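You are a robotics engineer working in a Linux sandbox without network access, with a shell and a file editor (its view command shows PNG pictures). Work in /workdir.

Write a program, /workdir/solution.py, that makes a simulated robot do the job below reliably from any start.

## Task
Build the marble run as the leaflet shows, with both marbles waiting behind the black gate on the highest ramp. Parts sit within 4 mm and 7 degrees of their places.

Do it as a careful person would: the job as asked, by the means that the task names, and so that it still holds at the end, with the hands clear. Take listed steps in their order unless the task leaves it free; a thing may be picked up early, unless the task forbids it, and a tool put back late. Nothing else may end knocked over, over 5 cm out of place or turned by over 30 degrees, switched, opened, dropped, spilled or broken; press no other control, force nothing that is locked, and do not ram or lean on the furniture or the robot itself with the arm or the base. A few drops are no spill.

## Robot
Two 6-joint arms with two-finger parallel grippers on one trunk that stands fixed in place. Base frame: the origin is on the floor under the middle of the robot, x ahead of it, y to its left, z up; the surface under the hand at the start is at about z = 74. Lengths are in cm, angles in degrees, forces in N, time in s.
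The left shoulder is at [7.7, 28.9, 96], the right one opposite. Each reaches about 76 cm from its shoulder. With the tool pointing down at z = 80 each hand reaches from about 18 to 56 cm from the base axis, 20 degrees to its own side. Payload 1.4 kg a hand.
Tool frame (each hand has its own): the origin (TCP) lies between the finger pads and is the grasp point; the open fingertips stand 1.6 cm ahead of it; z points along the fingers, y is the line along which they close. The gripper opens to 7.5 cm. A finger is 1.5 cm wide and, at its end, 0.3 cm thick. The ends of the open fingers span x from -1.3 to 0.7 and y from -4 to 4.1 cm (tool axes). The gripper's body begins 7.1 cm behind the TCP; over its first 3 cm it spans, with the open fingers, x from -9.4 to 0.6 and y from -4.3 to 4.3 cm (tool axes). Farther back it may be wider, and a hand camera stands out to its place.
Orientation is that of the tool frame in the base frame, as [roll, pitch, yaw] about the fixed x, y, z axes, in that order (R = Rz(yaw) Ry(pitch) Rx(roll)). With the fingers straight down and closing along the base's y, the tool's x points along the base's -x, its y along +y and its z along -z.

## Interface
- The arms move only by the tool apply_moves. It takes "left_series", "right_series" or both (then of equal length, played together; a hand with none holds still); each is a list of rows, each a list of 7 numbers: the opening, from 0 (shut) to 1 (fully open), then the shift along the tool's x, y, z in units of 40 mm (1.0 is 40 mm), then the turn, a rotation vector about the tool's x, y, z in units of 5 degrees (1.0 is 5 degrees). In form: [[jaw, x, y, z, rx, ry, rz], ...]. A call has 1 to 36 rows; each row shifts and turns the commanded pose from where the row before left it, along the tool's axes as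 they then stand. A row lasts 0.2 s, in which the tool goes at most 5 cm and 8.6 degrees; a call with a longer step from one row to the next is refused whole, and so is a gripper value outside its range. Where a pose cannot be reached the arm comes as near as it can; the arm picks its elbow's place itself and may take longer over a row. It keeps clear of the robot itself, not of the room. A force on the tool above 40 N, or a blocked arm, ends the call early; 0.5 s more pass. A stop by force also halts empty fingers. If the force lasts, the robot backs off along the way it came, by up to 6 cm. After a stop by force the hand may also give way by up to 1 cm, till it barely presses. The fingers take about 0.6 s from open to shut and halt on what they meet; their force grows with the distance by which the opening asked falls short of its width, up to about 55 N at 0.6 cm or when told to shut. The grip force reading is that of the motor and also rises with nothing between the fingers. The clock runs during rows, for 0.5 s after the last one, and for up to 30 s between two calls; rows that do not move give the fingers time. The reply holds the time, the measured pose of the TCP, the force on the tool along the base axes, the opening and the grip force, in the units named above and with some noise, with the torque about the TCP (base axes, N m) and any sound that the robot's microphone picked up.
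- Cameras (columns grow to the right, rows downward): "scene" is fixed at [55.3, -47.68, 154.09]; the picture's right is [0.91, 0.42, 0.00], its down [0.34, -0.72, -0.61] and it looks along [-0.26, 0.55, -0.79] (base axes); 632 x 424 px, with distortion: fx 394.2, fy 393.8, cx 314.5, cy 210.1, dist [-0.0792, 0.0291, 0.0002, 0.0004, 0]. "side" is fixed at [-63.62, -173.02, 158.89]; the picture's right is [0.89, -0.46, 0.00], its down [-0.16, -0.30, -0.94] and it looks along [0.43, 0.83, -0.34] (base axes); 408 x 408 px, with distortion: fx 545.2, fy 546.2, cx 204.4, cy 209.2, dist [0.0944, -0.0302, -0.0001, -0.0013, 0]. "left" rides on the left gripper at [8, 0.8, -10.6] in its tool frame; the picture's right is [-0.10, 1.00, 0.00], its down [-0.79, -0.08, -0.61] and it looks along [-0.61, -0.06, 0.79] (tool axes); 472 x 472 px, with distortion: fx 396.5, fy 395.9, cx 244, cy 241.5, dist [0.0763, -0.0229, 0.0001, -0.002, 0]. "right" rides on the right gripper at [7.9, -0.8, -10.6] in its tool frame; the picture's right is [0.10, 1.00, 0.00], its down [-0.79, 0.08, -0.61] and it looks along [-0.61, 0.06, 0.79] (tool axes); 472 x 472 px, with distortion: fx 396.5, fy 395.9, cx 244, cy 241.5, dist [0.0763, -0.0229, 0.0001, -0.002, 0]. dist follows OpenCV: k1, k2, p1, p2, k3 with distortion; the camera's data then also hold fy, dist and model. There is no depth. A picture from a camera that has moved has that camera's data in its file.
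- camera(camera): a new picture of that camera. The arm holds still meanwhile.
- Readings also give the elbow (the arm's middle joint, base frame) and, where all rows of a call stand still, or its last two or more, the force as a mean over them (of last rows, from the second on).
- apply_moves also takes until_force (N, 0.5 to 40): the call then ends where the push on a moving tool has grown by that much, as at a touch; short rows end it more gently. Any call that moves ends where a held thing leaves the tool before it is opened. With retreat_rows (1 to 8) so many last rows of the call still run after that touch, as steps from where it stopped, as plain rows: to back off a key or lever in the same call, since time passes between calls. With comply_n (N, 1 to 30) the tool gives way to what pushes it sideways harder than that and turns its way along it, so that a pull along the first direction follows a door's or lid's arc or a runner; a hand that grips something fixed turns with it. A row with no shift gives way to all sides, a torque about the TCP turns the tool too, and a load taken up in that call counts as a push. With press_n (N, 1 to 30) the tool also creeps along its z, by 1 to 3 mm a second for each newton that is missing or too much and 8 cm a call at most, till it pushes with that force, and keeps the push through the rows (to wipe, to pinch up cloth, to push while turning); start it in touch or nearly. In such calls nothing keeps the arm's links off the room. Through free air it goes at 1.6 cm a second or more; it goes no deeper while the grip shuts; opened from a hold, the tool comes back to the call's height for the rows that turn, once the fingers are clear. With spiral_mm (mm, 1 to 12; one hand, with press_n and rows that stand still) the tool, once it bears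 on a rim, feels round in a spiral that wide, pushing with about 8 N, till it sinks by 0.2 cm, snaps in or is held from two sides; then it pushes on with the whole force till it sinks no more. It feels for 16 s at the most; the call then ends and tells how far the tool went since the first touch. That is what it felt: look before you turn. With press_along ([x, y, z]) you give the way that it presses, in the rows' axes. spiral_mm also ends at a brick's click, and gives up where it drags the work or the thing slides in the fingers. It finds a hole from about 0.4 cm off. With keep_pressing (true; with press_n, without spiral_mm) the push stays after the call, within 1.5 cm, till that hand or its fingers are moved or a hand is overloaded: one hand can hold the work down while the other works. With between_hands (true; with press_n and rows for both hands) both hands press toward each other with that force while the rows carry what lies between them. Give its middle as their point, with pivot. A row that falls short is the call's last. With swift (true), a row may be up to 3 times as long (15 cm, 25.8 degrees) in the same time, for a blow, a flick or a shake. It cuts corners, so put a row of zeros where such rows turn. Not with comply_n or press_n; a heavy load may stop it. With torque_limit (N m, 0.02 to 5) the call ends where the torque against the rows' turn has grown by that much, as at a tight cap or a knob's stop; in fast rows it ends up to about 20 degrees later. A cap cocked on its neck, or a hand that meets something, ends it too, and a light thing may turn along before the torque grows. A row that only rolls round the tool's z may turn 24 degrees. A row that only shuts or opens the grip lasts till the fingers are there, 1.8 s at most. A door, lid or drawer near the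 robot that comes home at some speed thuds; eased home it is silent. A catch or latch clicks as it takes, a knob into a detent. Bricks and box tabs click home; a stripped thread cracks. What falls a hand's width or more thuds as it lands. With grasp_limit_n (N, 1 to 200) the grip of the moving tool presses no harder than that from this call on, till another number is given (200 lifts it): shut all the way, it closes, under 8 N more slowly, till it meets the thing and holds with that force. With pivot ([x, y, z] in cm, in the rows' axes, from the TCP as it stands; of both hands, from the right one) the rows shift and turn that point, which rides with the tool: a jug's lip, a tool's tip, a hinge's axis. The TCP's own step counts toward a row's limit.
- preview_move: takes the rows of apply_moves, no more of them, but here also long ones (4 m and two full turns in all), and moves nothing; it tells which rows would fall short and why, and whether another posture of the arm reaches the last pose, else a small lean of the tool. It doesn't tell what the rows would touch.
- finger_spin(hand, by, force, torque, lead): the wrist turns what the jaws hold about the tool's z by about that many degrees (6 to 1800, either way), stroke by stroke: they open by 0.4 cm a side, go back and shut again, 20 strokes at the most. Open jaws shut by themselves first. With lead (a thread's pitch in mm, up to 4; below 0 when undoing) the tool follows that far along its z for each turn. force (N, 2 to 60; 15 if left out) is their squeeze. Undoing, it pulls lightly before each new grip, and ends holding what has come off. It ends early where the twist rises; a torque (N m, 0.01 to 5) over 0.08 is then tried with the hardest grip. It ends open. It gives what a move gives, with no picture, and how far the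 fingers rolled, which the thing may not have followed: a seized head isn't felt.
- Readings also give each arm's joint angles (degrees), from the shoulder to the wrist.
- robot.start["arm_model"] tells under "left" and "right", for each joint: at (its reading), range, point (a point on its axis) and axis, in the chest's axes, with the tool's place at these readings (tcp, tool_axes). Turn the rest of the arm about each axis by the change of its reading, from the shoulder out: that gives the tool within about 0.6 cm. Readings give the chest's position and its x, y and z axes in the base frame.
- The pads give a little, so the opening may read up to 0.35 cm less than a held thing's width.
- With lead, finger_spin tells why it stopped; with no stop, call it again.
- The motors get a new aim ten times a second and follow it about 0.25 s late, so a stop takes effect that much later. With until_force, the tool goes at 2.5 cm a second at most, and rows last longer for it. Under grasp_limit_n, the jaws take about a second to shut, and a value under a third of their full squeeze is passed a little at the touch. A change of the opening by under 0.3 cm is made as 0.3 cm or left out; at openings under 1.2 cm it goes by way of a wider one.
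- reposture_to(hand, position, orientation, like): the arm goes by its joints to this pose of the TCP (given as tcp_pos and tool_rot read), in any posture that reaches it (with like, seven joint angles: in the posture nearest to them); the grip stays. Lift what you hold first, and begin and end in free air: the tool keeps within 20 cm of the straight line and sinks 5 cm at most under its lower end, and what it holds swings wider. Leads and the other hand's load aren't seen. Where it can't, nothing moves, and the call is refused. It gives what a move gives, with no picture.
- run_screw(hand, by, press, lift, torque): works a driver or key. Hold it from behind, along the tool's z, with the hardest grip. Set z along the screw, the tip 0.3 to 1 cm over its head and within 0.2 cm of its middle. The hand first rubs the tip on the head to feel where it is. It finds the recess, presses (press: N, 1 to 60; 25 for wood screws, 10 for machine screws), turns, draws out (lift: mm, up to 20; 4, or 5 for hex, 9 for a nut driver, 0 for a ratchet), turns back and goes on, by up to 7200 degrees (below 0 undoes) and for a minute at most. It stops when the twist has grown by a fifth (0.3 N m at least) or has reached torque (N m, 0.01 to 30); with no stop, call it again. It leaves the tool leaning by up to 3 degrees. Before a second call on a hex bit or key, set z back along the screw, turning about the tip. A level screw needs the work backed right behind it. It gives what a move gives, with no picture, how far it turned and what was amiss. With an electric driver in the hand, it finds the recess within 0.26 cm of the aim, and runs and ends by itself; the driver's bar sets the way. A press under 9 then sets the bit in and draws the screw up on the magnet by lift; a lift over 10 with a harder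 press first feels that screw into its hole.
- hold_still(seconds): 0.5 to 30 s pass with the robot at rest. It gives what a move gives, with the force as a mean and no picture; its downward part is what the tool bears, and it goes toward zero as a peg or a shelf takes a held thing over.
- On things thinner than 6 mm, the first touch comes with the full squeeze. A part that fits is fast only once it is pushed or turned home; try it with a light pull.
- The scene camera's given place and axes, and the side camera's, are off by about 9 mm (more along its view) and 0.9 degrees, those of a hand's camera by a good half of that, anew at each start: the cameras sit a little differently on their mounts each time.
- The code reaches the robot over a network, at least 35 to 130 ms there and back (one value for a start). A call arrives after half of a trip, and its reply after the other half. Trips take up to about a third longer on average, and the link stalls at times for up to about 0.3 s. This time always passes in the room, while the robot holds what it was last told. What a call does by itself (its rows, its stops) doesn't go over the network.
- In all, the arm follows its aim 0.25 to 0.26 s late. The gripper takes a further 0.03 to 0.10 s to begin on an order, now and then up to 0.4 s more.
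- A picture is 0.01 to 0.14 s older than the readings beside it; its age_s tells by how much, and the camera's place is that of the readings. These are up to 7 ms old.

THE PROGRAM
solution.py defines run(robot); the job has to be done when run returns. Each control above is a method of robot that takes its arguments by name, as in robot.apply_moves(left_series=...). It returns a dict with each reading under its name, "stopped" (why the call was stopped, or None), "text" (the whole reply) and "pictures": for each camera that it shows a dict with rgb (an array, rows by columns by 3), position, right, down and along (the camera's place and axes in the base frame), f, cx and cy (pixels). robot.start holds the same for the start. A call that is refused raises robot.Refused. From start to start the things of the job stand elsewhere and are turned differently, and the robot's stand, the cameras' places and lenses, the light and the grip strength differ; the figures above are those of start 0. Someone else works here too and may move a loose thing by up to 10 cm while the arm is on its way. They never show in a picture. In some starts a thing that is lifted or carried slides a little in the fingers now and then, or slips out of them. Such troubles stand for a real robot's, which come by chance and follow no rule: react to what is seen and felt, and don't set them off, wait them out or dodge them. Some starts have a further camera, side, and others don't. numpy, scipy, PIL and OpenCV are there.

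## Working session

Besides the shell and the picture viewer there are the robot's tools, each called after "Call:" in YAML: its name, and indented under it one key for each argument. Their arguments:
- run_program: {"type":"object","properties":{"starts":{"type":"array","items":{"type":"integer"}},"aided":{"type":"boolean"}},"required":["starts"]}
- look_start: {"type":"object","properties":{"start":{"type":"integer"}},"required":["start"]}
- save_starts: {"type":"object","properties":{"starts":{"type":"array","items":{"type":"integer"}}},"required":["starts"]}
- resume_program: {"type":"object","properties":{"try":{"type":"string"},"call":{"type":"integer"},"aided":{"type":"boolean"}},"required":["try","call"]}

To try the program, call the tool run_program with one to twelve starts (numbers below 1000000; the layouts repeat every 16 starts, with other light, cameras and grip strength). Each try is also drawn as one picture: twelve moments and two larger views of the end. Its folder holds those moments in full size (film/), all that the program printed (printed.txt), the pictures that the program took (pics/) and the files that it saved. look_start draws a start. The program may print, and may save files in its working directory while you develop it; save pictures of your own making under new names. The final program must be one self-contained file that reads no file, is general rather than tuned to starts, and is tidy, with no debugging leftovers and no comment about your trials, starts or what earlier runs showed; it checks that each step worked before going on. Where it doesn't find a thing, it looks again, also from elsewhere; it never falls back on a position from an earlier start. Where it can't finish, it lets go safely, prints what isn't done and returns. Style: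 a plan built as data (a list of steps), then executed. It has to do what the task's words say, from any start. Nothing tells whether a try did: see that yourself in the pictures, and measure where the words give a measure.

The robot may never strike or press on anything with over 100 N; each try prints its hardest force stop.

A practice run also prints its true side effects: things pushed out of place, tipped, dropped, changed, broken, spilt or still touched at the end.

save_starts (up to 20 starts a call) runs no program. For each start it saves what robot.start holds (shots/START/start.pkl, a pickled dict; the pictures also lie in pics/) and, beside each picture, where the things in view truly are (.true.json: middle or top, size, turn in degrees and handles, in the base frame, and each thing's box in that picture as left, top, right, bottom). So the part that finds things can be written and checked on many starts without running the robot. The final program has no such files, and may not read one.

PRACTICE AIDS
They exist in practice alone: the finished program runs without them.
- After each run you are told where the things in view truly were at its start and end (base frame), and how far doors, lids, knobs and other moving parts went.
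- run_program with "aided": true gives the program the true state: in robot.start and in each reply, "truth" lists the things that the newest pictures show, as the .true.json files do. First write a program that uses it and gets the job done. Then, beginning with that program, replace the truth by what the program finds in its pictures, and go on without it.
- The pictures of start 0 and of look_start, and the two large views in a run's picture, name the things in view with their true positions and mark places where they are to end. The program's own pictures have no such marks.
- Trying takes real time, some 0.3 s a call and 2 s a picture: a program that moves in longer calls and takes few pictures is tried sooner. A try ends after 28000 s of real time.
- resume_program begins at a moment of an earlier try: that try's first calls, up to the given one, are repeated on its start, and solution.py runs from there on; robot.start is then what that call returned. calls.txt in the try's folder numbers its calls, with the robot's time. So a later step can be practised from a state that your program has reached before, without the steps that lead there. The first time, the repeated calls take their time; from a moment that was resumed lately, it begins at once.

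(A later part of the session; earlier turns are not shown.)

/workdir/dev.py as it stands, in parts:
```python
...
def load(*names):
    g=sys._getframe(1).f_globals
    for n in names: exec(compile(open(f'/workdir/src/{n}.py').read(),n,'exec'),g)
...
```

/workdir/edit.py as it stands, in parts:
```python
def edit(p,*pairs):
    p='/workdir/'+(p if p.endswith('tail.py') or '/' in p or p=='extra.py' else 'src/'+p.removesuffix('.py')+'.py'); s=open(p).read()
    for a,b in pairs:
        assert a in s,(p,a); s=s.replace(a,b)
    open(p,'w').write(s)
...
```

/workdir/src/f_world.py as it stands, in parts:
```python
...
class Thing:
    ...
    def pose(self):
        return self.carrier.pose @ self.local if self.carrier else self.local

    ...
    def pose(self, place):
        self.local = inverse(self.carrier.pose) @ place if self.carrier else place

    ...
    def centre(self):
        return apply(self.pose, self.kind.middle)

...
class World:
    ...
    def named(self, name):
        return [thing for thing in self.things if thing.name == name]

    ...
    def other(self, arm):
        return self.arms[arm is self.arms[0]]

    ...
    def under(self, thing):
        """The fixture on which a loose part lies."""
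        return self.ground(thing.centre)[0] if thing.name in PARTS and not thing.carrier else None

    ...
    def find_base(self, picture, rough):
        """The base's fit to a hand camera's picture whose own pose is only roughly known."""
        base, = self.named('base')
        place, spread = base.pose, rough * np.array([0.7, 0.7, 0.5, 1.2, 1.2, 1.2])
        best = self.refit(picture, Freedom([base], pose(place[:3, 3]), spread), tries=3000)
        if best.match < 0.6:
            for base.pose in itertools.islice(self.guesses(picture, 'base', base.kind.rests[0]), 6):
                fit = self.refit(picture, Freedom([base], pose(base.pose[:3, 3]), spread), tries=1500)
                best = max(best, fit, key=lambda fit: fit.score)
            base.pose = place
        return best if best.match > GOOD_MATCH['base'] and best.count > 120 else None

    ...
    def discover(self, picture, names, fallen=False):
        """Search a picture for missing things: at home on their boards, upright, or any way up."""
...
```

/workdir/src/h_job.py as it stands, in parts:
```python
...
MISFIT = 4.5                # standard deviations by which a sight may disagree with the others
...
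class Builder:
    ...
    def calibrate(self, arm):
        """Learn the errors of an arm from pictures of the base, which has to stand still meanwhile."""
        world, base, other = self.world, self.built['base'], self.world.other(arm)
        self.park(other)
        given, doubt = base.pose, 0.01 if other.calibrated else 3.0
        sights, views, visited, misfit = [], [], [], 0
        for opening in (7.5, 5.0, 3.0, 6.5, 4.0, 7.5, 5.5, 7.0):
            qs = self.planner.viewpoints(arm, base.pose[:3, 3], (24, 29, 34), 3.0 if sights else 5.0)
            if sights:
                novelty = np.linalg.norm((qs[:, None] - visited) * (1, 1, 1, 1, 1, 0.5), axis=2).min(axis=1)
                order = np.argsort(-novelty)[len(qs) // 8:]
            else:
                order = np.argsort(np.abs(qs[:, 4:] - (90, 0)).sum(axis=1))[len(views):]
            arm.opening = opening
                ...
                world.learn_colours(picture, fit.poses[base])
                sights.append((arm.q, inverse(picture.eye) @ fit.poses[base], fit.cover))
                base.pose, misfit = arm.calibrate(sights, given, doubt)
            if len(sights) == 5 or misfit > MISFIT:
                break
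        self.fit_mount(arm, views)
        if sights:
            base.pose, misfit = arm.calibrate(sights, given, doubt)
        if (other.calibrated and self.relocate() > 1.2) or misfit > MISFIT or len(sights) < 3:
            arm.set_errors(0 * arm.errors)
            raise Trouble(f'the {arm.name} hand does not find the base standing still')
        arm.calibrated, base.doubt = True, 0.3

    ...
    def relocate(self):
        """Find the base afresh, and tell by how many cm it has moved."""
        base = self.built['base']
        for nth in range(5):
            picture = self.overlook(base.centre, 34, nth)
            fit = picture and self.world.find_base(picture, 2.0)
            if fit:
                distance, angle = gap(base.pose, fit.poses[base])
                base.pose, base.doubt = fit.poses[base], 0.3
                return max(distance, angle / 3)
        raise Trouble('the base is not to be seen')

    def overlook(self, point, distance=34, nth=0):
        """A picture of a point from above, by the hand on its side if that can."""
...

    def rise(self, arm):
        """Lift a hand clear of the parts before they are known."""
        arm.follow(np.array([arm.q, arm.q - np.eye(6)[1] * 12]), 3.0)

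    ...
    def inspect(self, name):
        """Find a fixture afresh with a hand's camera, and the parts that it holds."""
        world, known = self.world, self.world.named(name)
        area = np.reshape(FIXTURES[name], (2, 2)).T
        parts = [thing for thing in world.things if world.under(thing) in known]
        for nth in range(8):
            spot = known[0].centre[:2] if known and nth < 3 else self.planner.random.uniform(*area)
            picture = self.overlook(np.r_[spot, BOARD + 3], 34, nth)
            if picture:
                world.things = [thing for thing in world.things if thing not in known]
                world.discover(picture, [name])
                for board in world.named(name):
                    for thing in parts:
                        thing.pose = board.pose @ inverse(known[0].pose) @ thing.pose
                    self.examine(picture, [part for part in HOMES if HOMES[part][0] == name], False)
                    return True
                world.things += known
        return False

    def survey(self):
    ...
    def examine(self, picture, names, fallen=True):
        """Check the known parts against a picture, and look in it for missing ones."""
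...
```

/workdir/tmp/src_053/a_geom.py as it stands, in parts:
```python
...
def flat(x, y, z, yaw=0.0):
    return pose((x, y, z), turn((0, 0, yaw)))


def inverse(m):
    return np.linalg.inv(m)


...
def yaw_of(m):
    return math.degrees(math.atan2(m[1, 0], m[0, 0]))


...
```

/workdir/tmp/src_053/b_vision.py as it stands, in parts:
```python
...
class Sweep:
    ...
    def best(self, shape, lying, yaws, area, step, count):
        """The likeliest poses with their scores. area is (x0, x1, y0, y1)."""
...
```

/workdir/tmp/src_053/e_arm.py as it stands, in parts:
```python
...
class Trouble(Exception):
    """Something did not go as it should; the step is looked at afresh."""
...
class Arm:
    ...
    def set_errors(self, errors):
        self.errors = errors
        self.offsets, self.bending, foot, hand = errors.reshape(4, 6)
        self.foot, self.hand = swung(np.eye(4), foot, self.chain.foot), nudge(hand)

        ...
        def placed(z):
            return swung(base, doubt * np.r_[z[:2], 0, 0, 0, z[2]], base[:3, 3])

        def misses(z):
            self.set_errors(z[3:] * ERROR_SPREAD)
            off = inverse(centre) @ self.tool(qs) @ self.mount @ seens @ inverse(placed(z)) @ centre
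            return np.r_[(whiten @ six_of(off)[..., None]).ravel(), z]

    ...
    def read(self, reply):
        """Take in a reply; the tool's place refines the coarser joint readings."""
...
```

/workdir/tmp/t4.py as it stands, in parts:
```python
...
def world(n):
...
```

```bash
cd /workdir && cat replay.py | head -60; cat extra.py | head -60
```

```text
from dev import *
load('head','a_geom','b_vision','c_parts','d_chain','e_arm','f_world','g_plan','h_job')
class Fake:
    class Refused(Exception): pass
    def __init__(s,start): s.start=start
    def reposture_to(s,**k): raise s.Refused
    def preview_move(s,**k): return {'text':'every row is in reach'}
def dump(run): return pickle.load(open(sorted(glob.glob(f'/workdir/runs/{run}*'))[0]+'/dev.pkl','rb'))
def restore(b,S):
    w=b.world; w.things=[Thing(t['name'],w.kinds[t['name']],t['local']) for t in S['things']]
    for t,d in zip(w.things,S['things']):
        c=d['carrier']; vars(t).update(d); t.carrier=None if c is None else w.things[c] if isinstance(c,int) else w.arms[c=='left']
    for a,d in zip(w.arms,S['arms']): vars(a).update(d); a.grasp=a.grasp and Grasp(*a.grasp)
    for k,v in S.get('woods',{}).items(): w.woods[k and w.arms[k=='left']]=v
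    b.checked=set(S.get('checked',S['built']))
    b.built={k:w.things[i] for k,i in S['built'].items()}
def state(run,k=-1,pic=None):
    """builder at k-th work() (or at picture pic, with that picture)"""
    D=dump(run) if isinstance(run,str) else run; b=Builder(Fake(D['start']))
    if pic is None: restore(b,D['states'][k]); return b
    S=D['shots'][pic]; restore(b,S['state']); d=dict(S['data']); d['rgb']=cv2.imdecode(d['rgb'],1)
    b.world.robot.camera=lambda camera: {'pictures':{camera:d}}
    return b,b.world.look(S['arm'] and b.world.arms[S['arm']=='left'])
def nearest(w,arm,q,opening,load=(),skip=()):
    """what is closest, for one posture"""
    balls,(dots,radii)=arm.balls(q[None]),hand_dots(opening); dots=apply(arm.tool(q[None]),np.r_[dots,np.reshape(load,(-1,3))]); radii=np.r_[radii,np.zeros(len(load))]; out=[]
    for t in w.things:
        if t.carrier is not arm and t not in skip:
            o=[x for x in w.things if x is not t]; out+=[(round(w.distances(dots,radii,o)[0],1),t.name+' hand'),(round(w.distances(balls,BALL_RADII,o)[0],1),t.name+' arm')]
    out.append((round(float((dots[0,:,2]-radii).min()-TABLE),1),'table'))
    out.append((round(min((s.distance(np.r_[dots[0],balls[0]])-np.r_[radii,BALL_RADII]-.5).min() for s in STAND),1),'stand'))
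    return [(float(a),b) for a,b in sorted(out)[:3]], round(float(w.clearance(arm,q[None],opening,skip,load,w.other(arm).q)[0]),1)
def why(b,arm,thing,site,top=4):
    w=b.world; place,rise,watch=site; rows=[]
    for away in (withdrawn,raised):
      for i,g in enumerate(thing.kind.grasps):
        tools=place@np.array([s@g.tool for s in thing.kind.same])
        qs,room=arm.joints_for(np.stack([tools,away(tools,3),away(tools,LOOK_BACK),raised(tools,rise/2),raised(tools,rise)],axis=1))
        for k in range(len(tools)):
            if room[k].min()>-3:
                gaps=w.clearance(arm,qs[k],g.opening,[thing])
                rows.append((min(gaps.min()-0.2,(room[k].min()-2.5)/3),away.__name__,i,g.width,tools[k][:3,2].round(2),room[k].round(1),gaps.round(1),qs[k][gaps.argmin()],g.opening))
    rows.sort(key=lambda r:-r[0])
    for r in rows[:top]: print('    ',arm.name,*r[1:-2],nearest(w,arm,r[-2],r[-1],skip=[thing])[0][:2])
def site_of(b,step):
    seat=b.seat(step); return Site(seat, step.depth + 3, apply(seat, step.foot) + (step.depth + 0.3) * EZ)
def at_call(D,call): return state(D,k=max(i for i,s in enumerate(D['states']) if s['call']==call))
def F(arm): return np.array(DEV['reply'][arm.name + '_wrist_force'])
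def tr(name, near):
    T = [t for t in DEV['truth'] if name.split()[-1] in t['name'].split() and name.split()[0] in t['name'] and 'board' not in t['name'] and (name != 'marble' or 'glass' in t['name'])]
    return min(T, key=lambda t: np.linalg.norm(near - t['centre']), default=None)
def rel(thing):
    b = tr('base', thing.centre); t = tr(thing.name, thing.centre)
    if not b or not t: return ''
    B = flat(*b['centre'][:2], DECK, b['yaw']); mine = apply(inverse(DEV['world'].named('base')[0].pose), thing.centre); true = apply(inverse(B), t['centre'])
    DEV['base'] = b
    return f"TRUE {true} yaw {wrap(t['yaw'] - b['yaw']):.0f} tilt {t['tilt']} err {mine - true} base {b['centre'][:2]}{b['yaw']:.0f}"
def lastfit(p, k=-1): f = DEV['shots'][p]['fits'][k]; return '%.2f/%d' % (f['match'], f['count'])
spy(Builder, 'work', None, lambda b, s: note('WORK', s.label))
spy(Planner, 'route', lambda p, r, t, *a: note('route', t.name, t.centre, r and [f"{v} {h.arm.name} {h.cost:.1f} {h.grasp.tool[:3, 3].round(1)} {h.grasp.tool[:3, 2].round(1)}" for v, h, o in r]))
def _keep(tag): return lambda b, f, *a, **k: DEV.__setitem__(tag, f)
spy(Builder, 'sight_build', _keep('fb')); 
spy(Builder, 'sight_held', _keep('fh'))
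def _sh(b, f, p, t, *a, **k):
    if not DEV.get('placing'): note('  held by', p.arm.name, '%.2f/%d' % (f.match, f.count), f.x)
spy(Builder, 'sight_held', _sh); spy(Builder, 'sight_offered', _sh)
def _ps(s, r, *a):
    DEV['placing'] = False; h, b = DEV['fh'], DEV['fb']
    note('  . see h %.2f' % s.height, 'miss', s.arm.miss(s.goal(s.step.depth), s.foot, True)[0][[0, 1, 3, 4, 5]], 'held %.2f/%d' % (h.match, h.count), h.x[[0, 2, 4]], *(['build %.2f/%d' % (b.match, b.count), b.x[:3]] if b else ['NO BUILD']))
spy(Placing, 'sight', _ps, lambda s, *a: DEV.__setitem__('placing', True))
spy(Fit, '__init__', lambda f, r, *a, **k: DEV.__setitem__('fit', f))
def _aside(s, r, o, p, c):
    f = DEV['fit']; note('  . aside', r, lastfit(p.n, 0), '%.2f/%d' % (f.match, f.count), ['%.2f/%d' % (np.mean(h), len(h)) for h in getattr(f, 'hits', []) if len(h)], f.x[[0, 2, 4]], 'bias', f.x[6:])
    if len(f.x) == 9 and hasattr(f, 'hits'):
        for q, ol, h in zip((o, p), f.outlines, f.hits): DEV['shots'][q.n]['fits'].append(dict(names=['joint'], poses=[s.thing.pose], known=[True], match=f.match, count=len(h), share=f.share, x=f.x, px=ol.pixels.astype(np.float32), hits=h))
spy(Placing, 'sight_aside', _aside)
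spy(Planner, 'side_views', lambda s, r, a, t, f, ray, q: note('  side views', len(r), 'ray', ray, *[((a.tool(q) @ a.mount)[:3, 3] - f).round(0) for q in r[:2]]))
spy(Placing, 'line_up', lambda s, r, *a: note('  lined up h %.2f' % s.height, s.arm.miss(s.goal(s.step.depth), s.foot, True)[0][[0, 1, 3, 4, 5]], 'bias', s.offset - s.thing.pose[:3, :3] @ (apply(s.bias, s.step.foot) - s.step.foot), rel(s.thing)))
spy(Placing, 'enter', lambda s, r: note('  entered h %.2f' % s.height, 'off %.2f' % np.linalg.norm(s.off[:2]), rel(s.thing)))
spy(Placing, 'press', lambda s, r, l, h: note('  pressed to %.2f: h %.2f' % (h, s.height), 'F', F(s.arm), 'slid', DEV['fh'].x[[0, 2, 4]], rel(s.thing)))
spy(Builder, 'sight_loose', lambda b, f, p, t: note('  loose', t.name, t.centre, lastfit(p.n), DEV['shots'][p.n]['fits'][-1]['x']))
spy(World, 'register', lambda w, f, p, t: note('  . board', '%.2f/%d' % (f.match, f.count), f.x))
spy(Arm, 'grip', lambda a, r, o, *f: note('  grip', a.name, o, a.width))
spy(Arm, 'follow', lambda a, r, p, *x, **k: np.abs(a.q - p[-1]).max() > 0.6 and note('  . follow', a.name, a.q - p[-1]))
def _p0(a, s): DEV['q0'] = a.q; DEV['k0'] = np.where(s > 0, *a.stiction[::-1])
spy(Arm, 'pulse', lambda a, r, s: note('  . pulse', s, '->', a.q - DEV['q0'], 'K', DEV['k0'][s != 0]), _p0)
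def _s0(a, aims, **k): DEV['s0'] = (a.name, a.q, a.aim, np.array(aims))
spy(Arm, 'send', lambda a, r, aims, **k: DEV.setdefault('sends', []).append((*DEV['s0'], a.q, F(a), DEV['calls'])), _s0)
_ti = Trouble.__init__
def _trouble(s, *a): _ti(s, *a); note('TROUBLE', *a)
Trouble.__init__ = _trouble

def _vd(b, r, p, s):
    F_ = DEV['shots'][p.n]['fits']; t = b.built[s.label]
    note('  CHECK', s.label, r[0], *['%.2f/%d/%.1f' % (f['match'], f['count'], f['share']) for f in F_[-3:]], '' if r[1] is None else six_of(inverse(t.pose) @ r[1]), rel(t))
spy(Builder, 'verdict', _vd)
spy(Planner, 'stroke', lambda p, r, t, m: note('stroke', t.name, m.centre, None if r is None else (r[1][:3, 3], r[1][:3, 2], r[2][:3, 3] - r[1][:3, 3])))
spy(World, 'learn_colours', lambda w, r, p, b: note('  . wood', np.median(w.woods[p.arm], axis=0)))

_trouble0 = Trouble.__init__
def _trouble1(s, *a): DEV['placing'] = False; _trouble0(s, *a)
Trouble.__init__ = _trouble1
```

```bash
cd /workdir && cat > tmp/l2.py <<'E'
from replay import *
import replay
for run in sorted(glob.glob('runs/05[0134]_start*')):
    try: D=pickle.load(open(run+'/dev.pkl','rb'))
    except Exception: continue
    if not D['states']: continue
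    A=D['states'][0]['arms']
    zs=[np.abs(a['errors'].ravel()/ERROR_SPREAD) for a in A]
    first=[f for f in D['shots'][2]['fits'] if f['names'][0]=='base']
    print(run[5:],[(round(z.max(),1),int(z.argmax())) for z in zs], [round(f['match'],2) for f in first][:3], [round(f['match'],2) for f in D['shots'][1]['fits'] if f['names']==['base'] and f['match']>.3][:3])
E
python3 -c "exec(open('tmp/l2.py').read())" 2>&1 | sed 's/np.float64//g'
```

```text
050_start160 [((0.0), 0), ((0.0), 0)] [(0.81)] [(0.49), (0.32), (0.32)]
050_start161 [((0.0), 0), ((0.0), 0)] [(0.83)] [(0.58), (0.45), (0.45)]
050_start162 [((0.0), 0), ((0.0), 0)] [(0.16), (0.84), (0.84)] [(0.56), (0.41), (0.41)]
050_start163 [((0.0), 0), ((0.0), 0)] [(0.75)] [(0.59), (0.51), (0.51)]
050_start167 [((0.0), 0), ((0.0), 0)] [(0.78)] [(0.61), (0.45), (0.44)]
050_start168 [((0.0), 0), ((0.0), 0)] [(0.83)] [(0.62), (0.46), (0.46)]
050_start170 [((0.0), 0), ((0.0), 0)] [(0.87)] [(0.53), (0.38), (0.38)]
051_start169 [((0.0), 0), ((0.0), 0)] [(0.81)] [(0.51), (0.52), (0.41)]
051_start180 [((0.0), 0), ((0.0), 0)] [(0.72)] [(0.56), (0.41), (0.4)]
051_start181 [((0.0), 0), ((0.0), 0)] [(0.84)] [(0.55), (0.38), (0.38)]
051_start182 [((0.0), 0), ((0.0), 0)] [(0.68)] [(0.52), (0.38), (0.39)]
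051_start187 [((0.0), 0), ((0.0), 0)] [(0.79)] [(0.55), (0.45), (0.45)]
051_start188 [((0.0), 0), ((0.0), 0)] [(0.86)] [(0.59), (0.45), (0.45)]
051_start189 [((0.0), 0), ((0.0), 0)] [(0.81)] [(0.53), (0.43), (0.48)]
051_start190 [((0.0), 0), ((0.0), 0)] [(0.84)] [(0.52), (0.39), (0.39)]
051_start191 [((0.0), 0), ((0.0), 0)] [(0.82)] [(0.54), (0.46), (0.46)]
053_start192 [((0.0), 0), ((0.0), 0)] [(0.79)] [(0.54), (0.39), (0.39)]
053_start193 [((0.0), 0), ((0.0), 0)] [(0.82)] [(0.52), (0.4), (0.4)]
053_start194 [((0.0), 0), ((0.0), 0)] [(0.46), (0.83), (0.56)] [(0.6), (0.44), (0.44)]
053_start195 [((0.0), 0), ((0.0), 0)] [(0.79)] [(0.55), (0.4), (0.4)]
053_start199 [((0.0), 0), ((0.0), 0)] [(0.8)] [(0.48), (0.34), (0.34)]
053_start200 [((0.0), 0), ((0.0), 0)] [(0.15), (0.83), (0.83)] [(0.58), (0.44), (0.44)]
053_start202 [((0.0), 0), ((0.0), 0)] [(0.86)] [(0.52), (0.42), (0.42)]
053_start207 [((0.0), 0), ((0.0), 0)] [(0.82)] [(0.6), (0.43), (0.42)]
053_start223 [((0.0), 0), ((0.0), 0)] [(0.85)] [(0.57), (0.39), (0.39)]
054_start227 [((0.0), 0), ((0.0), 0)] [(0.74)] [(0.47), (0.36), (0.36)]
054_start228 [((0.0), 0), ((0.0), 0)] [(0.17), (0.83), (0.83)] [(0.56), (0.42), (0.42)]
054_start229 [((0.0), 0), ((0.0), 0)] [(0.49), (0.82), (0.49)] [(0.34)]
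054_start230 [((0.0), 0), ((0.0), 0)] [(0.81)] [(0.52), (0.4), (0.39)]
054_start233 [((0.0), 0), ((0.0), 0)] [(0.22), (0.83), (0.83)] [(0.54), (0.42), (0.42)]
054_start235 [((0.0), 0), ((0.0), 0)] [(0.76)] [(0.49), (0.37), (0.37)]
054_start236 [((0.0), 0), ((0.0), 0)] [(0.84)] [(0.54), (0.38), (0.38)]
054_start237 [((0.0), 0), ((0.0), 0)] [(0.78)] [(0.61), (0.46), (0.46)]
054_start238 [((0.0), 0), ((0.0), 0)] [(0.81)] [(0.55), (0.39), (0.39)]
```

```bash
cd /workdir && cat src/e_arm.py
```

```text
# ---------------------------------------------------------------- one arm

class Trouble(Exception):
    """Something did not go as it should; the step is looked at afresh."""
    weight = 4          # as how many actions it counts


class DeadEnd(Trouble):
    """A part is not found, or no grasp brings it to its place."""
    weight = 13


@contextlib.contextmanager
def reporting():
    """Tell of trouble, and go on."""
    try:
        yield
    except Trouble as trouble:
        print(trouble)


SAG = np.array([0, 0.02, 0.11, 0.2, 1.1, 0])              # degrees for each N m of weight
FRICTION = np.array([[0.5, 0.44, 0.35, 0.88, 0.78, 0.82],   # degrees of aim that it swallows,
                     [0, 0.12, 0.17, 0.15, 0.2, 0]])       # and more for each N m
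PULSE_GAIN = np.array([0.45, 0.9, 0.7, 0.55, 0.5, 0.5])
LEAST_STEP = np.array([0.25, 0.2, 0.25, 0.03, 0.03, 0.06])
NIMBLE = np.array([0.12, 0.12, 0.12, 0.6, 0.6, 1.5])        # how gladly a joint is used to trim
ERROR_SPREAD = np.array([[2.0] * 6,                             # joint offsets
                         [1e-3, 0.15, 0.2, 0.4, 0.8, 0.5],      # bending for each N m
                         [1.2, 1.2, 0.7, 0.5, 0.5, 0.5],        # pose of the arm's foot
                         [0.2, 0.2, 0.2, 1.0, 1.0, 1.0]]).ravel()   # pose of the hand
BALL_RADII = np.array([5.0, 5.0, 6.0, 5.0, 4.5, 4.5, 5.0, 5.0, 4.5, 4.5])


class Arm:
    """An arm with soft, sticky joints whose readings are off by errors that can be calibrated.

    q is the joints' reading, aim what they were last told, and pose the tool's true pose.
    """

    def __init__(self, robot, name):
        start = robot.start
        self.robot, self.name = robot, name
        self.chain = Chain(start['arm_model'][name], start['chest position'])
        self.slack, self.stiction = np.ones((2, 2, 6))  # learnt factors on friction, down and up
        self.set_errors(np.zeros(len(ERROR_SPREAD)))
        self.read(start)
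        self.mount = inverse(self.chain.tool(self.q)) @ Picture(start['pictures'][name]).eye
        self.opening, self.calibrated, self.grasp = self.width, False, None
        self.wary = False                               # whether the robot has stopped it before
        self.resync()

    def set_errors(self, errors):
        self.errors = errors
        self.offsets, self.bending, foot, hand = errors.reshape(4, 6)
        self.foot, self.hand = swung(np.eye(4), foot, self.chain.foot), nudge(hand)

    def true_angles(self, q):
        q = q + self.offsets
        return q + self.bending * self.chain.torques(q)

    def tool(self, q):
        return self.foot @ self.chain.tool(self.true_angles(q)) @ self.hand

    @property
    def pose(self):
        return self.tool(self.q)

    def joints_for(self, tool):
        """Readings at which the tool truly has these poses, and their room to the limits."""
        angles, room = self.chain.solve(inverse(self.foot) @ tool @ inverse(self.hand))
        q = angles - self.offsets - self.bending * self.chain.torques(angles)
        return q, np.where(room > -6, self.chain.room(q), room)

    def centred(self, held):
        """A held part's pose in the hand, put straight between the pads."""
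        return nudge(six_of(held @ self.grasp.tool) * (1, 0, 1, 0, 1, 0)) @ inverse(self.grasp.tool)

    def balls(self, q):
        """Centres of balls that cover the arm from the shoulder to the hand."""
        points, pins, tool = self.chain.links(self.true_angles(q))
        shoulder, elbow, wrist, pivot = np.moveaxis(points, -2, 0)
        centres = [shoulder + (elbow - shoulder) * k for k in (0.4, 0.7, 1)]
        centres += [elbow + (wrist - elbow) * k for k in (0.25, 0.5, 0.75, 1)]
        centres += [pivot, pivot - 5 * self.chain.hand * pins[..., 4, :], pivot + 5 * tool[..., :3, 2]]
        return apply(self.foot, np.stack(centres, axis=-2))

    def bodies(self):
        """The hand and the links as they hide things from a camera, each with its pose."""
        shape, balls = Shape(), np.r_[[self.chain.foot - 8 * EZ], self.balls(self.q)]
        corners = 3.8 * np.r_[np.eye(3), -np.eye(3), unit(list(itertools.product((-1, 1), repeat=3)))]
        shape.solids = [Solid(np.r_[balls[a] + corners, balls[b] + corners])
                        for a, b in ((0, 3), (3, 7), (7, 10), (8, 9))]
        return [(hand_shape(self.width, False), self.pose), (shape, np.eye(4))]

    def calibrate(self, sights, base, doubt):
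        """Fit the errors to sights of the base: (reading, its pose to the camera, covariance).

        The base may stand about doubt cm off the given pose. Returns its fitted pose and the worst misfit.
        """
        qs, seens, covers = map(np.array, zip(*sights))
        whiten = inverse(np.linalg.cholesky(covers + np.diag([0.08] * 3 + [0.13] * 3) ** 2))
        centre = pose(base[:3, 3])

        def placed(z):
            return swung(base, doubt * np.r_[z[:2], 0, 0, 0, z[2]], base[:3, 3])

        def misses(z):
            self.set_errors(z[3:] * ERROR_SPREAD)
            off = inverse(centre) @ self.tool(qs) @ self.mount @ seens @ inverse(placed(z)) @ centre
            return np.r_[(whiten @ six_of(off)[..., None]).ravel(), z]

        z = np.zeros(3 + len(ERROR_SPREAD))
        for _ in range(4):
            now = misses(z)
            slopes = np.array([misses(z + step) - now for step in 1e-3 * np.eye(len(z))]).T * 1e3
            z = z - np.linalg.lstsq(slopes, now, rcond=None)[0]
        return placed(z), np.linalg.norm(misses(z)[:-len(z)].reshape(-1, 6), axis=1).max()

    def read(self, reply):
        """Take in a reply; the tool's place refines the coarser joint readings."""
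        q = np.array(reply[self.name + '_joint angles'])[JOINTS]
        place = self.chain.tool(q)[:3, 3]
        slopes = self.chain.slopes(q, place)[:3]
        off = np.array(reply[self.name + '_tcp_pos']) - place
        self.q = q + slopes.T @ np.linalg.solve(slopes @ slopes.T + 0.1 * np.eye(3), off)
        self.width = reply[self.name + '_grip_width']

    def resync(self):
        """Make the command known again, by telling the arm to be where it is."""
        self.aim = self.q.copy()
        tool = self.chain.tool(self.q)
        try:
            self.read(self.robot.reposture_to(
                hand=self.name, position=tool[:3, 3].tolist(), like=np.insert(self.q, 2, 0).tolist(),
                orientation=Rotation.from_matrix(tool[:3, :3]).as_euler('xyz', degrees=True).tolist()))
        except self.robot.Refused:
            pass

    def rows(self, path, opening):
        """The robot's rows for a path of joint aims."""
        tools = self.chain.tool(np.array(path))
        steps = six_of(inverse(tools[:-1]) @ tools[1:]) / (4, 4, 4, 5, 5, 5)
        return np.c_[np.full(len(steps), min(opening / 7.5, 1)), steps]

    def refused(self, qs, opening):
        """For each of a row of postures, whether the robot would stop short of it to keep clear of itself."""
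        try:
            reply = self.robot.preview_move(**{self.name + '_series': self.rows([self.aim, *qs], opening).tolist()})
        except self.robot.Refused:
            return [True] * len(qs)
        short = re.findall(r'\d+', reply['text'].partition('fall short')[2].partition('(')[0])
        return [str(row + 1) in short for row in range(len(qs))]

    def send(self, aims, **options):
        """Play joint aims, one to a row."""
        path = [self.aim]
        for aim in np.clip(aims, self.chain.limits[0] + 0.2, self.chain.limits[1] - 0.2):
            distance, angle = gap(*self.chain.tool(np.array([path[-1], aim])))
            path += list(np.linspace(path[-1], aim, int(max(distance / 4.6, angle / 8)) + 2)[1:])
        rows = self.rows(path, self.opening)
        for some in np.array_split(rows, math.ceil(len(rows) / 36)):
            try:
                reply = self.robot.apply_moves(**{self.name + '_series': some.tolist()}, **options)
            except self.robot.Refused as refusal:
                self.resync()
                raise Trouble(f'a move of the {self.name} arm was refused: {refusal}') from None
            self.read(reply)
            if reply['stopped'] or 'out of reach' in reply['text']:
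                self.wary |= not reply['stopped']
                self.resync()
                raise Trouble(f"the {self.name} arm was stopped: {reply['stopped'] or 'out of reach'}")
        self.aim = path[-1]

    def lengths(self, path):
        """How long each step of a joint path is, in cm or the like."""
        tools = self.chain.tool(path)
        steps = six_of(inverse(tools[:-1]) @ tools[1:])
        return np.max([np.linalg.norm(steps[:, :3], axis=1), np.linalg.norm(steps[:, 3:], axis=1) / 1.9,
                       np.abs(np.diff(path, axis=0)).max(axis=1) / 2], axis=0)

    def lead(self, q, way=0, factors=np.ones((2, 6))):
        """The aim that holds the joints at q, or just makes them move on up or down."""
        torques = self.chain.torques(q)
        friction = (FRICTION[0] + FRICTION[1] * np.abs(torques)) * np.where(way > 0, *factors[::-1])
        return q - SAG * torques + way * friction

    @staticmethod
    def learn(factors, way, short):
        """Correct the factors on friction by how far the joints fell short."""
        for j in np.flatnonzero(way):
            side = int(way[j] > 0)
            factors[side, j] = np.clip(factors[side, j] + np.clip(short[j], -0.2, 0.2), 0.4, 1.9)

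    def follow(self, path, pace, free=True):
        """Go along a joint path at some cm a row, each joint led by the width of its friction."""
        times = np.r_[0, np.cumsum(self.lengths(path) / pace + 1e-6)]
        ticks = np.linspace(0, times[-1], math.ceil(times[-1]) + 1)
        qs = np.array([np.interp(ticks, times, joint) for joint in path.T]).T
        qs = np.r_[qs[:1], qs[:1], qs, qs[-1:], qs[-1:]]
        qs = (qs[:-2] + 2 * qs[1:-1] + qs[2:]) / 4
        way, aims, moving = np.zeros(6), [], np.ptp(path, axis=0) > 0.12
        for before, q in zip(qs, qs[1:]):
            way = np.where(np.abs(q - before) > 0.004, np.sign(q - before), way)
            aims.append(self.lead(q, way, self.slack))
        self.send(np.where(moving, aims + aims[-1:] * 2 + [self.lead(path[-1])], self.aim))
        if free and np.abs(path[-1] - self.q).max() > 1.5:
            self.resync()
        elif free:
            way *= np.abs(path[-1] - path[0]) > 2
            self.learn(self.slack, way, 0.2 * (path[-1] - self.q) * way)

    def line(self, goal, partly=False):
        """The joint path on which the tool goes straight to a pose, or partly: as far as it can."""
        now = self.pose
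        step = six_of(inverse(now) @ goal)
        count = math.ceil(max(np.linalg.norm(step[:3]), np.linalg.norm(step[3:]) / 2)) + 2
        path, room = self.joints_for(np.array([now @ nudge(step * k) for k in np.linspace(0, 1, count)]))
        able = np.cumprod(room[1:] >= min(0.5, room[0])) > 0
        if not able[0 if partly else -1]:
            raise Trouble(f'the {self.name} arm cannot reach that far')
        return np.r_[[self.q], path[1:][able]]

    def slide(self, goal, pace=0.8, free=True):
        self.follow(self.line(goal), pace, free)

    def retreat(self, away, distance):
        """Draw the hand out of a tight place, as far as it can go."""
        self.follow(self.line(away(self.pose, distance), True), 0.65)

    def pulse(self, step):
        """Move joints by fractions of a degree, with a short push beyond their friction."""
        way, before = np.sign(step), self.q
        push = self.lead(before, way, self.stiction) + step / PULSE_GAIN
        self.send(np.where(way, [self.lead(before), push, push, self.lead(before + step)], self.aim))
        self.learn(self.stiction, way, 0.4 * (before + step - self.q) * way / PULSE_GAIN)

    def miss(self, goal, point, sinking):
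        """What is left to go for a point on the hand, and how the joints act on that.

        If the shoulder is yet to sink to the goal's height, it is what will be left then.
        """
        now = self.pose
        at = apply(now, point)
        left = np.r_[apply(goal, point) - at, turn_of(goal[:3, :3] @ now[:3, :3].T)]
        slopes = self.chain.slopes(self.true_angles(self.q), apply(inverse(self.foot), at))
        if sinking:
            across = np.eye(6) - np.outer(slopes[:, 1] / slopes[2, 1], np.eye(6)[2])
            return across @ left, across @ slopes
        return left, slopes

    def trim(self, goal, point, near, straight, sinking=False):
        """One pulse that brings a point on the hand toward a goal. True if none is needed.

        near is the miss (cm) that is put up with along each axis, straight that in degrees.
        """
        scale = np.r_[np.ones(3) * near, [straight] * 3]
        left, slopes = self.miss(goal, point, sinking)
        left, slopes = left / scale, slopes / scale[:, None]
        if np.linalg.norm(left.reshape(2, 3), axis=1).max() < 1:
            return True
        for _ in range(2):
            step = np.linalg.solve(slopes.T @ slopes + np.diag(0.12 / NIMBLE ** 2), slopes.T @ left)
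            slopes = slopes * (np.abs(step) > LEAST_STEP)
        step[np.abs(step) < LEAST_STEP] = 0
        if step.any():
            self.pulse(step / max(1, np.abs(step).max() / 1.5))
        return not step.any()

    def sink(self, point, drop):
        """Lower a point on the hand by the shoulder alone, so that no other joint jerks."""
        _, slopes = self.miss(self.pose, point, False)
        self.follow(np.array([self.q, self.q - np.eye(6)[1] * drop / slopes[2, 1]]), 0.15, free=False)

    def relax(self):
        """Stop pushing on whatever the hand has met."""
        self.send([self.lead(self.q)] * 2)

    def grip(self, opening, force=200):
        self.opening = opening
        self.send([self.aim] * 3, grasp_limit_n=force)
```

```bash
cd /workdir && sed -i "s/D\['states'\]\[0\]/D['states'][-1]/; s/, \[round(f\['match'\],2) for f in first.*$/)/" tmp/l2.py && python3 -c "exec(open('tmp/l2.py').read())" 2>&1 | sed 's/np.float64//g' | awk '{printf "%s | ", $0} NR%3==0{print ""}'
```

```text
050_start160 [((1.2), 9), ((2.1), 3)] | 050_start161 [((1.4), 5), ((0.8), 9)] | 050_start162 [((1.8), 3), ((0.9), 15)] | 
050_start163 [((1.2), 5), ((1.4), 5)] | 050_start167 [((1.1), 9), ((1.0), 12)] | 050_start168 [((1.2), 15), ((0.6), 15)] | 
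050_start170 [((1.5), 3), ((0.9), 16)] | 051_start169 [((1.5), 15), ((1.5), 5)] | 051_start180 [((1.0), 4), ((1.6), 5)] | 
051_start181 [((1.4), 15), ((0.8), 16)] | 051_start182 [((1.4), 3), ((1.4), 12)] | 051_start187 [((1.0), 3), ((1.0), 16)] | 
051_start188 [((0.9), 9), ((1.6), 5)] | 051_start189 [((0.8), 9), ((0.8), 12)] | 051_start190 [((1.3), 5), ((0.9), 16)] | 
051_start191 [((2.1), 5), ((1.3), 4)] | 053_start192 [((1.3), 3), ((2.0), 3)] | 053_start193 [((1.4), 5), ((0.8), 16)] | 
053_start194 [((1.8), 3), ((1.0), 15)] | 053_start195 [((1.3), 5), ((1.4), 5)] | 053_start199 [((1.1), 16), ((0.7), 15)] | 
053_start200 [((1.0), 3), ((1.2), 9)] | 053_start202 [((2.1), 3), ((0.9), 16)] | 053_start207 [((2.1), 5), ((1.3), 12)] | 
053_start223 [((2.1), 5), ((1.7), 12)] | 054_start227 [((1.2), 5), ((1.5), 5)] | 054_start228 [((0.9), 16), ((1.5), 5)] | 
054_start229 [((0.0), 0), ((0.0), 0)] | 054_start230 [((1.3), 3), ((1.1), 12)] | 054_start233 [((1.6), 3), ((1.4), 5)] | 
054_start235 [((0.9), 16), ((0.9), 4)] | 054_start236 [((0.6), 5), ((1.5), 5)] | 054_start237 [((1.1), 9), ((0.8), 4)] | 
054_start238 [((1.4), 15), ((0.6), 4)] | 
```

```bash
cd /workdir && cat > tmp/e55.py <<'E'
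from edit import *
edit('h_job',
("""        given, doubt = base.pose, 0.01 if other.calibrated else 3.0
""","""        given, doubt = flat(*base.pose[:2, 3], DECK, yaw_of(base.pose)), 0.01 if other.calibrated else 3.0
"""),
("""        if (other.calibrated and self.relocate() > 1.2) or misfit > MISFIT or len(sights) < 3:
            arm.set_errors(0 * arm.errors)
            raise Trouble(f'the {arm.name} hand does not find the base standing still')
""","""        if misfit > MISFIT or len(sights) < 3 or (other.calibrated and self.relocate() > 1.2):
            arm.set_errors(0 * arm.errors)
            base.pose = given
            self.relocate()
            raise Trouble(f'the {arm.name} hand does not find the base where it seemed to be')
"""),
("""        for nth in range(5):
            picture = self.overlook(base.centre, 34, nth)
            fit = picture and self.world.find_base(picture, 2.0)
""","""        for picture in self.glimpses('base'):
            fit = self.world.find_base(picture, 2.0)
"""),
("""    def rise(self, arm):
""","""    def glimpses(self, name):
        \"\"\"Pictures of where a fixture is thought to be, then of other places where it may be.\"\"\"
        known, area = self.world.named(name), np.reshape(FIXTURES[name], (2, 2)).T
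        for nth in range(8):
            spot = known[0].centre[:2] if known and nth < 3 else self.planner.random.uniform(*area)
            picture = self.overlook(np.r_[spot, BOARD + 3], 34, nth)
            if picture:
                yield picture

    def rise(self, arm):
"""),
("""        area = np.reshape(FIXTURES[name], (2, 2)).T
        parts = [thing for thing in world.things if world.under(thing) in known]
        for nth in range(8):
            spot = known[0].centre[:2] if known and nth < 3 else self.planner.random.uniform(*area)
            picture = self.overlook(np.r_[spot, BOARD + 3], 34, nth)
            if picture:
                world.things = [thing for thing in world.things if thing not in known]
                world.discover(picture, [name])
                for board in world.named(name):
                    for thing in parts:
                        thing.pose = board.pose @ inverse(known[0].pose) @ thing.pose
                    self.examine(picture, [part for part in HOMES if HOMES[part][0] == name], False)
                    return True
                world.things += known
        return False
""","""        parts = [thing for thing in world.things if world.under(thing) in known]
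        for picture in self.glimpses(name):
            world.things = [thing for thing in world.things if thing not in known]
            world.discover(picture, [name])
            for board in world.named(name):
                for thing in parts:
                    thing.pose = board.pose @ inverse(known[0].pose) @ thing.pose
                self.examine(picture, [part for part in HOMES if HOMES[part][0] == name], False)
                return True
            world.things += known
        return False
"""))
edit('e_arm',
("""        return placed(z), np.linalg.norm(misses(z)[:-len(z)].reshape(-1, 6), axis=1).max()
""","""        return placed(z), max(*np.linalg.norm(misses(z)[:-len(z)].reshape(-1, 6), axis=1), *np.abs(z))
"""))
edit('f_world',("if best.match < 0.6:","if best.match < 0.66:"))
E
python3 -c "exec(open('tmp/e55.py').read())" && sed -n 296,456p src/h_job.py
```

```text
                fit = kept
                if not settled:
                    raise Trouble(f'the {thing.name} is not seen in the hand')
        thing.pose, corners = fit.poses[thing], thing.kind.corners
        if np.linalg.norm(apply(thing.local, corners) - apply(before, corners), axis=1).max() > leeway:
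            raise Trouble(f'the {thing.name} has slid in the fingers')
        return fit

    def sight_offered(self, picture, thing):
        """Bring a part that the other hand holds out up to date, as this hand sees it."""
        frame = pose(thing.centre, picture.eye[:3, :3])
        freedoms = [Freedom([thing], frame, (reach, reach, 0.3, 1.5, 1.5, 1.5)) for reach in (0.5, 1.2)]
        freedoms += [Freedom([thing], thing.carrier.pose @ pose(PAD), (0.6, 0.6, 0.6, 1.5, 9, 1.5))]
        fits = [self.world.refit(picture, freedom, tries=2000) for freedom in freedoms]
        fit = fits[np.argmax([fit.match - 0.04 * k for k, fit in enumerate(fits)])]
        if fit.match < EXPECTED * GOOD_MATCH[thing.name] or fit.count < 12:
            raise Trouble(f'the {thing.name} is not seen in the other hand')
        thing.pose = fit.poses[thing]
        return fit

    def sight_loose(self, picture, thing):
        """Bring a part that is to be taken up to date."""
        world, ground = self.world, self.world.under(thing)
        if ground is self.built['base']:
            self.sight_build(picture)
        elif ground:
            world.register(picture, ground)
            if world.at_home(picture, thing):
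                return
        if not any(world.confirm(picture, thing, reach) for reach in (max(0.4, thing.doubt), 1.6)):
            world.forget(thing)
            world.discover(picture, [thing.name])
            if ground:
                ground.doubt = 1.5
            raise Trouble(f'the {thing.name} is not where it was')

    def verdict(self, picture, step):
        """How a picture shows a built part: 'right', 'askew' with its pose, 'gone' or 'hidden'."""
        thing = self.built[step.label]
        if not self.sight_build(picture, step.on):
            return 'hidden', None
        fit, wider = (self.world.refit(picture, self.seated(thing, step, times)) for times in (1, 8))
        if wider.match > max(fit.match + 0.08, GOOD_MATCH[thing.name]):
            fit = wider
        if fit.count < 20 or fit.share < 0.2:
            return 'hidden', None
        if fit.match < EXPECTED * GOOD_MATCH[thing.name]:
            return 'gone' if fit.share > 0.45 else 'hidden', None
        place, ray = fit.poses[thing], unit(thing.centre - picture.eye[:3, 3])
        off = apply(place, thing.kind.middle) - thing.centre
        off -= 0.65 * (off @ ray) * ray             # distance is what a camera judges worst
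        near = np.linalg.norm(off) < max(0.35, 3.5 * step.wobble[0]) and gap(thing.pose, place)[1] < 6.5
        return 'right' if near else 'askew', place

    # -- handling

    def approach(self, hold, thing, sight):
        """Bring the open hand round a part, looking twice on the way, and shut it."""
        world, arm, grasp, away = self.world, hold.arm, hold.grasp, hold.away
        thing.relabel(hold.turn)
        arm.opening, effort = grasp.opening, self.planner.key(arm, thing.pose @ grasp.tool)
        self.planner.failed[effort] += 1
        self.reach(arm, away(thing.pose @ grasp.tool, LOOK_BACK))
        tips = hand_dots(0)[0]
        near = next((back for back in (3, 4, 5)
                     if thing.kind.distance(apply(away(grasp.tool, back), tips)).min() > 0.8), 6)
        for back in (near, 0):
            picture, expected = world.look(arm), thing.centre
            sight(picture, thing)
            if back:
                world.review(picture, [other for other in world.things if other is not thing and
                                       other.name in PARTS and np.linalg.norm(other.centre - expected) < 14])
            path = arm.line(raised(thing.pose @ grasp.tool, 0 if world.under(thing) else world.sunk(thing)))
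            if (np.linalg.norm(thing.centre - expected) > 2
                    or world.clearance(arm, path, grasp.opening, [thing]).min() < -self.planner.slack):
                raise Trouble(f'the way to the {thing.name} is not as planned')
            if back:
                arm.opening = self.planner.opening(arm, grasp, thing, path)
            goal = away(thing.pose @ grasp.tool, back)
            arm.slide(goal, 0.9 if back else 0.6)
            for _ in range(4):
                if arm.trim(goal, PAD, (0.2, 0.2, 0.3) if back else (0.12, 0.12, 0.3), 2.5):
                    break
        opening, before = arm.opening, arm.pose
        if np.linalg.norm(arm.miss(goal, PAD, False)[0][:3]) < 0.7:
            arm.grip(0, thing.kind.force)
        jolt = np.linalg.norm((inverse(before) @ arm.pose)[:3, 3] * (1, 0, 1))
        if abs(arm.width - grasp.width) > 0.35 or arm.width < 0.15 or jolt > 0.55:
            arm.grip(opening)
            arm.retreat(away, LOOK_BACK)
            raise Trouble(f'the {thing.name} was not gripped as meant')
        self.planner.failed[effort] -= 1
        thing.pass_to(arm)
        arm.grasp, thing.doubt = grasp, 0.3
        thing.local = arm.centred(thing.local)

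    def let_go(self, arm, thing, away):
        arm.grip(self.planner.opening(arm, arm.grasp, thing, arm.line(away(arm.pose, LOOK_BACK), True)))
        if thing.carrier is arm:
            thing.pass_to(None)
        arm.retreat(away, LOOK_BACK)

    def take(self, hold, thing):
        arm = hold.arm
        self.park(self.world.other(arm))
        self.approach(hold, thing, self.sight_loose)
        arm.retreat(raised if thing.kind.lift else hold.away, LIFT)
        self.sight_held(self.world.look(arm), thing)

    def rake(self, post, marble):
        """Use a held post to push a marble out of a corner, if it can get behind it."""
        world, arm, places = self.world, post.carrier, self.planner.stroke(post, marble)
        if places is None:
            return

        def tool(place):
            return pose(marble.centre) @ place @ inverse(post.local)

        self.reach(arm, tool(places[0]))
        picture = world.look(arm)
        self.sight_held(picture, post)
        if any(world.confirm(picture, marble, reach) for reach in (0.5, 1.6)):
            arm.slide(tool(places[1]), 0.6)
            for _ in range(3):
                arm.trim(tool(places[1]), post.local[:3, 3], 0.2, 1.5)
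            arm.slide(tool(places[2]), 0.25)
            arm.slide(tool(places[3]), 0.6)
        world.forget(marble)

    def hand_over(self, hold, thing, offer):
        giver = thing.carrier
        self.park(hold.arm)
        self.travel(giver, offer)
        self.sight_held(self.world.look(giver), thing, leeway=1.0)
        held = thing.local
        try:
            self.approach(hold, thing, self.sight_offered)
        except Trouble:
            thing.local = held @ hold.turn
            raise
        self.let_go(giver, thing, backed)
        self.park(giver)
        self.sight_held(self.world.look(hold.arm), thing)

    def seat(self, step):
        """Where a step's part is let go, in the room."""
        place = self.built[step.on].pose @ step.seat
        return place if step.let_go is None else place @ pose(step.let_go)

    def put(self, hold, thing, step):
        arm, world = hold.arm, self.world
        thing.relabel(inverse(hold.turn))
        placing = Placing(self, thing, step)
        self.planner.failed[self.planner.key(arm, placing.goal(0))] += 1
        self.park(world.other(arm))
        self.reach(arm, placing.goal(step.depth + 3))
        placing.insert()
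        with reporting():
            self.park(world.other(arm))
        self.let_go(arm, thing, hold.away)
        thing.pass_to(self.built['base'])
```

```bash
cd /workdir && ./lg 054_start238 "WORK gate" | cut -c1-170 | head -70
```

```text
[517c 216p 167s] WORK gate
[517c 216p 168s] route gate [40.96 -23.68 76.76] ['take left 4.0 [-1. . 4.] [.9 . -.5]', 'put left 2.2 [-1. . 4.] [.9 . -.5]']
[520c 217p 169s] loose gate [40.85 -23.53 77.08] .84/79 [.08 -.06 .02 -.15 -.8 -.68]
[522c 218p 169s] loose gate [40.55 -23.63 77.13] .64/95 [.06 -.12 -.1 .31 .5 .29]
[528c 218p 169s] grip left 0 2.29
[530c 219p 169s] held by left .72/100 [-.1 -.02 -.03 .03 -.56 .09]
[530c 219p 169s] WORK gate
[530c 219p 170s] route gate [40.5 -23.62 81.62] ['put left 2.2 [-1. . 4.1] [.9 . -.5]']
[533c 220p 171s] side views 24 ray [.76 -.62 -.21] [-12. -21. 8.] [-12. -21. 8.]
[545c 228p 173s] lined up h 2.09 [. .03 .72 -.6 .63] bias [.13 -.1 -.11] 
[548c 230p 174s] entered h 1.24 off .06 
[551c 232p 175s] side views 26 ray [.76 -.61 -.2] [-12. -21. 8.] [-12. -21. 8.]
[566c 242p 178s] lined up h 2.15 [.01 .02 -.05 -.58 .34] bias [.13 -.1 -.08] 
[569c 244p 178s] entered h 1.36 off .06 
[578c 250p 180s] lined up h 2.01 [-.02 . -.04 -.61 .26] bias [.12 -.13 -.08] 
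[581c 252p 181s] entered h 1.36 off .06 
[587c 256p 182s] lined up h 1.88 [-.02 .01 -.14 -.64 .02] bias [.24 -.16 -.07] 
[590c 258p 183s] entered h 1.40 off .07 
[617c 276p 189s] lined up h 1.70 [.03 .02 -.56 -.33 -.23] bias [-.06 .03 -.09] 
[620c 278p 189s] entered h 1.29 off .37 
[623c 280p 190s] side views 25 ray [.77 -.6 -.21] [-12. -21. 8.] [-12. -21. 8.]
[653c 300p 197s] lined up h 1.88 [-.01 .01 -.07 -.43 .25] bias [.35 -.31 -.09] 
[656c 302p 197s] entered h 1.44 off .47 
[677c 316p 202s] lined up h 1.93 [. .01 -.54 -.58 -.04] bias [.13 -.05 -.11] 
[680c 318p 202s] entered h .12 off .03 
[682c 318p 202s] grip left 6.0 5.98
[684c 319p 203s] CHECK gate askew .69/250/0.1 .74/71/0.6 .84/75/0.6 [-.56 -.02 -.1 .5 7.67 .22] 
[684c 319p 203s] WORK gate
[686c 320p 203s] CHECK gate right .62/1619/0.4 .72/84/0.7 .76/81/0.6 [-.07 .02 -. 1.03 .81 -.13] 
[686c 320p 203s] WORK first marble
[686c 320p 204s] route marble [34.76 -22.7 76.14] ['take right 1.7 [-.2 . .9] [. . -1.]', 'put right 2.9 [-.2 . .9] [. . -1.]']
[689c 321p 204s] loose marble [35.27 -22.32 75.87] .88/51 [.08 -.03 -.18 . . .02]
[691c 322p 205s] loose marble [35.31 -22.43 75.86] .87/51 [.04 -.02 -.06 . . .]
[693c 322p 205s] grip right 0 2.37
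[695c 323p 205s] held by right .90/37 [.19 . -.39 -. .07 -.]
[695c 323p 205s] WORK first marble
[695c 323p 205s] route marble [35.01 -22.28 80.71] ['put right 3.3 [.1 -. .6] [. -. -1.]']
[702c 326p 206s] lined up h -.08 [.03 -.03 -.49 .03 -.22] bias [. . .] 
[703c 326p 206s] grip right 4.5 4.47
[705c 327p 206s] CHECK first marble right .56/339/0.1 .79/27/0.5 .87/26/0.5 [.02 .59 .12 -. -. -.] 
[705c 327p 206s] WORK second marble
[705c 327p 207s] route marble [37.33 -10.47 76.05] ['take left 2.3 [-.2 . .9] [. . -1.]', 'put left 2.5 [-.2 . .9] [. . -1.]']
[709c 328p 207s] loose marble [37.38 -10.34 75.55] .86/51 [-.01 -.03 .02 -. . -.]
[715c 329p 208s] loose marble [37.36 -10.22 75.71] .84/51 [. -. -. . -. .]
[721c 329p 208s] grip left 0 2.37
[723c 330p 208s] held by left .86/36 [-.25 . .38 . -.21 .]
[723c 330p 208s] WORK second marble
[723c 330p 208s] route marble [37.36 -10.49 80.85] ['put left 2.9 [.1 -. .8] [-. -. -1.]']
[736c 336p 210s] lined up h -.26 [-.02 .01 -.21 -.09 .07] bias [. . .] 
[737c 336p 211s] grip left 6.1 6.09
[739c 337p 211s] CHECK second marble right .59/321/0.1 .66/45/0.9 .67/45/0.9 [.09 .14 .02 -. . -.] 
[739c 337p 211s] WORK cup
[742c 338p 211s] CHECK cup right .61/1502/0.4 .40/85/0.5 .53/81/0.5 [-.04 -.12 -.17 -.75 2.92 .01] 
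[742c 338p 212s] CHECK ramp on the blue post right .61/1486/0.4 .77/372/0.7 .77/372/0.7 [.05 -.02 -.04 -.13 -.4 -.04] 
[742c 338p 212s] CHECK ramp on the green post right .61/1486/0.4 .71/220/0.5 .71/220/0.5 [.03 .02 -.03 .47 -.23 .28] 
[742c 338p 212s] CHECK ramp on the yellow post right .61/1486/0.4 .64/216/0.4 .64/215/0.4 [.03 -.03 .07 -.69 -.1 .34] 
[742c 338p 213s] CHECK ramp on the red post right .61/1486/0.4 .71/298/0.6 .71/298/0.6 [-.04 -.07 . -.07 .1 .41] 
[742c 338p 213s] CHECK first marble hidden .63/1485/0.4 .38/18/0.4 .44/13/0.3 
[742c 338p 213s] CHECK second marble right .63/1490/0.4 .50/33/0.6 .50/32/0.6 [-.03 .07 -.01 . -. -.] 
[742c 338p 213s] WORK first marble
[745c 339p 214s] CHECK first marble right .57/1482/0.4 .42/25/0.5 .42/25/0.5 [-.06 .22 .01 . . -.] 
[746c 339p 214s] end, robot time 1322.1 MB 273
```

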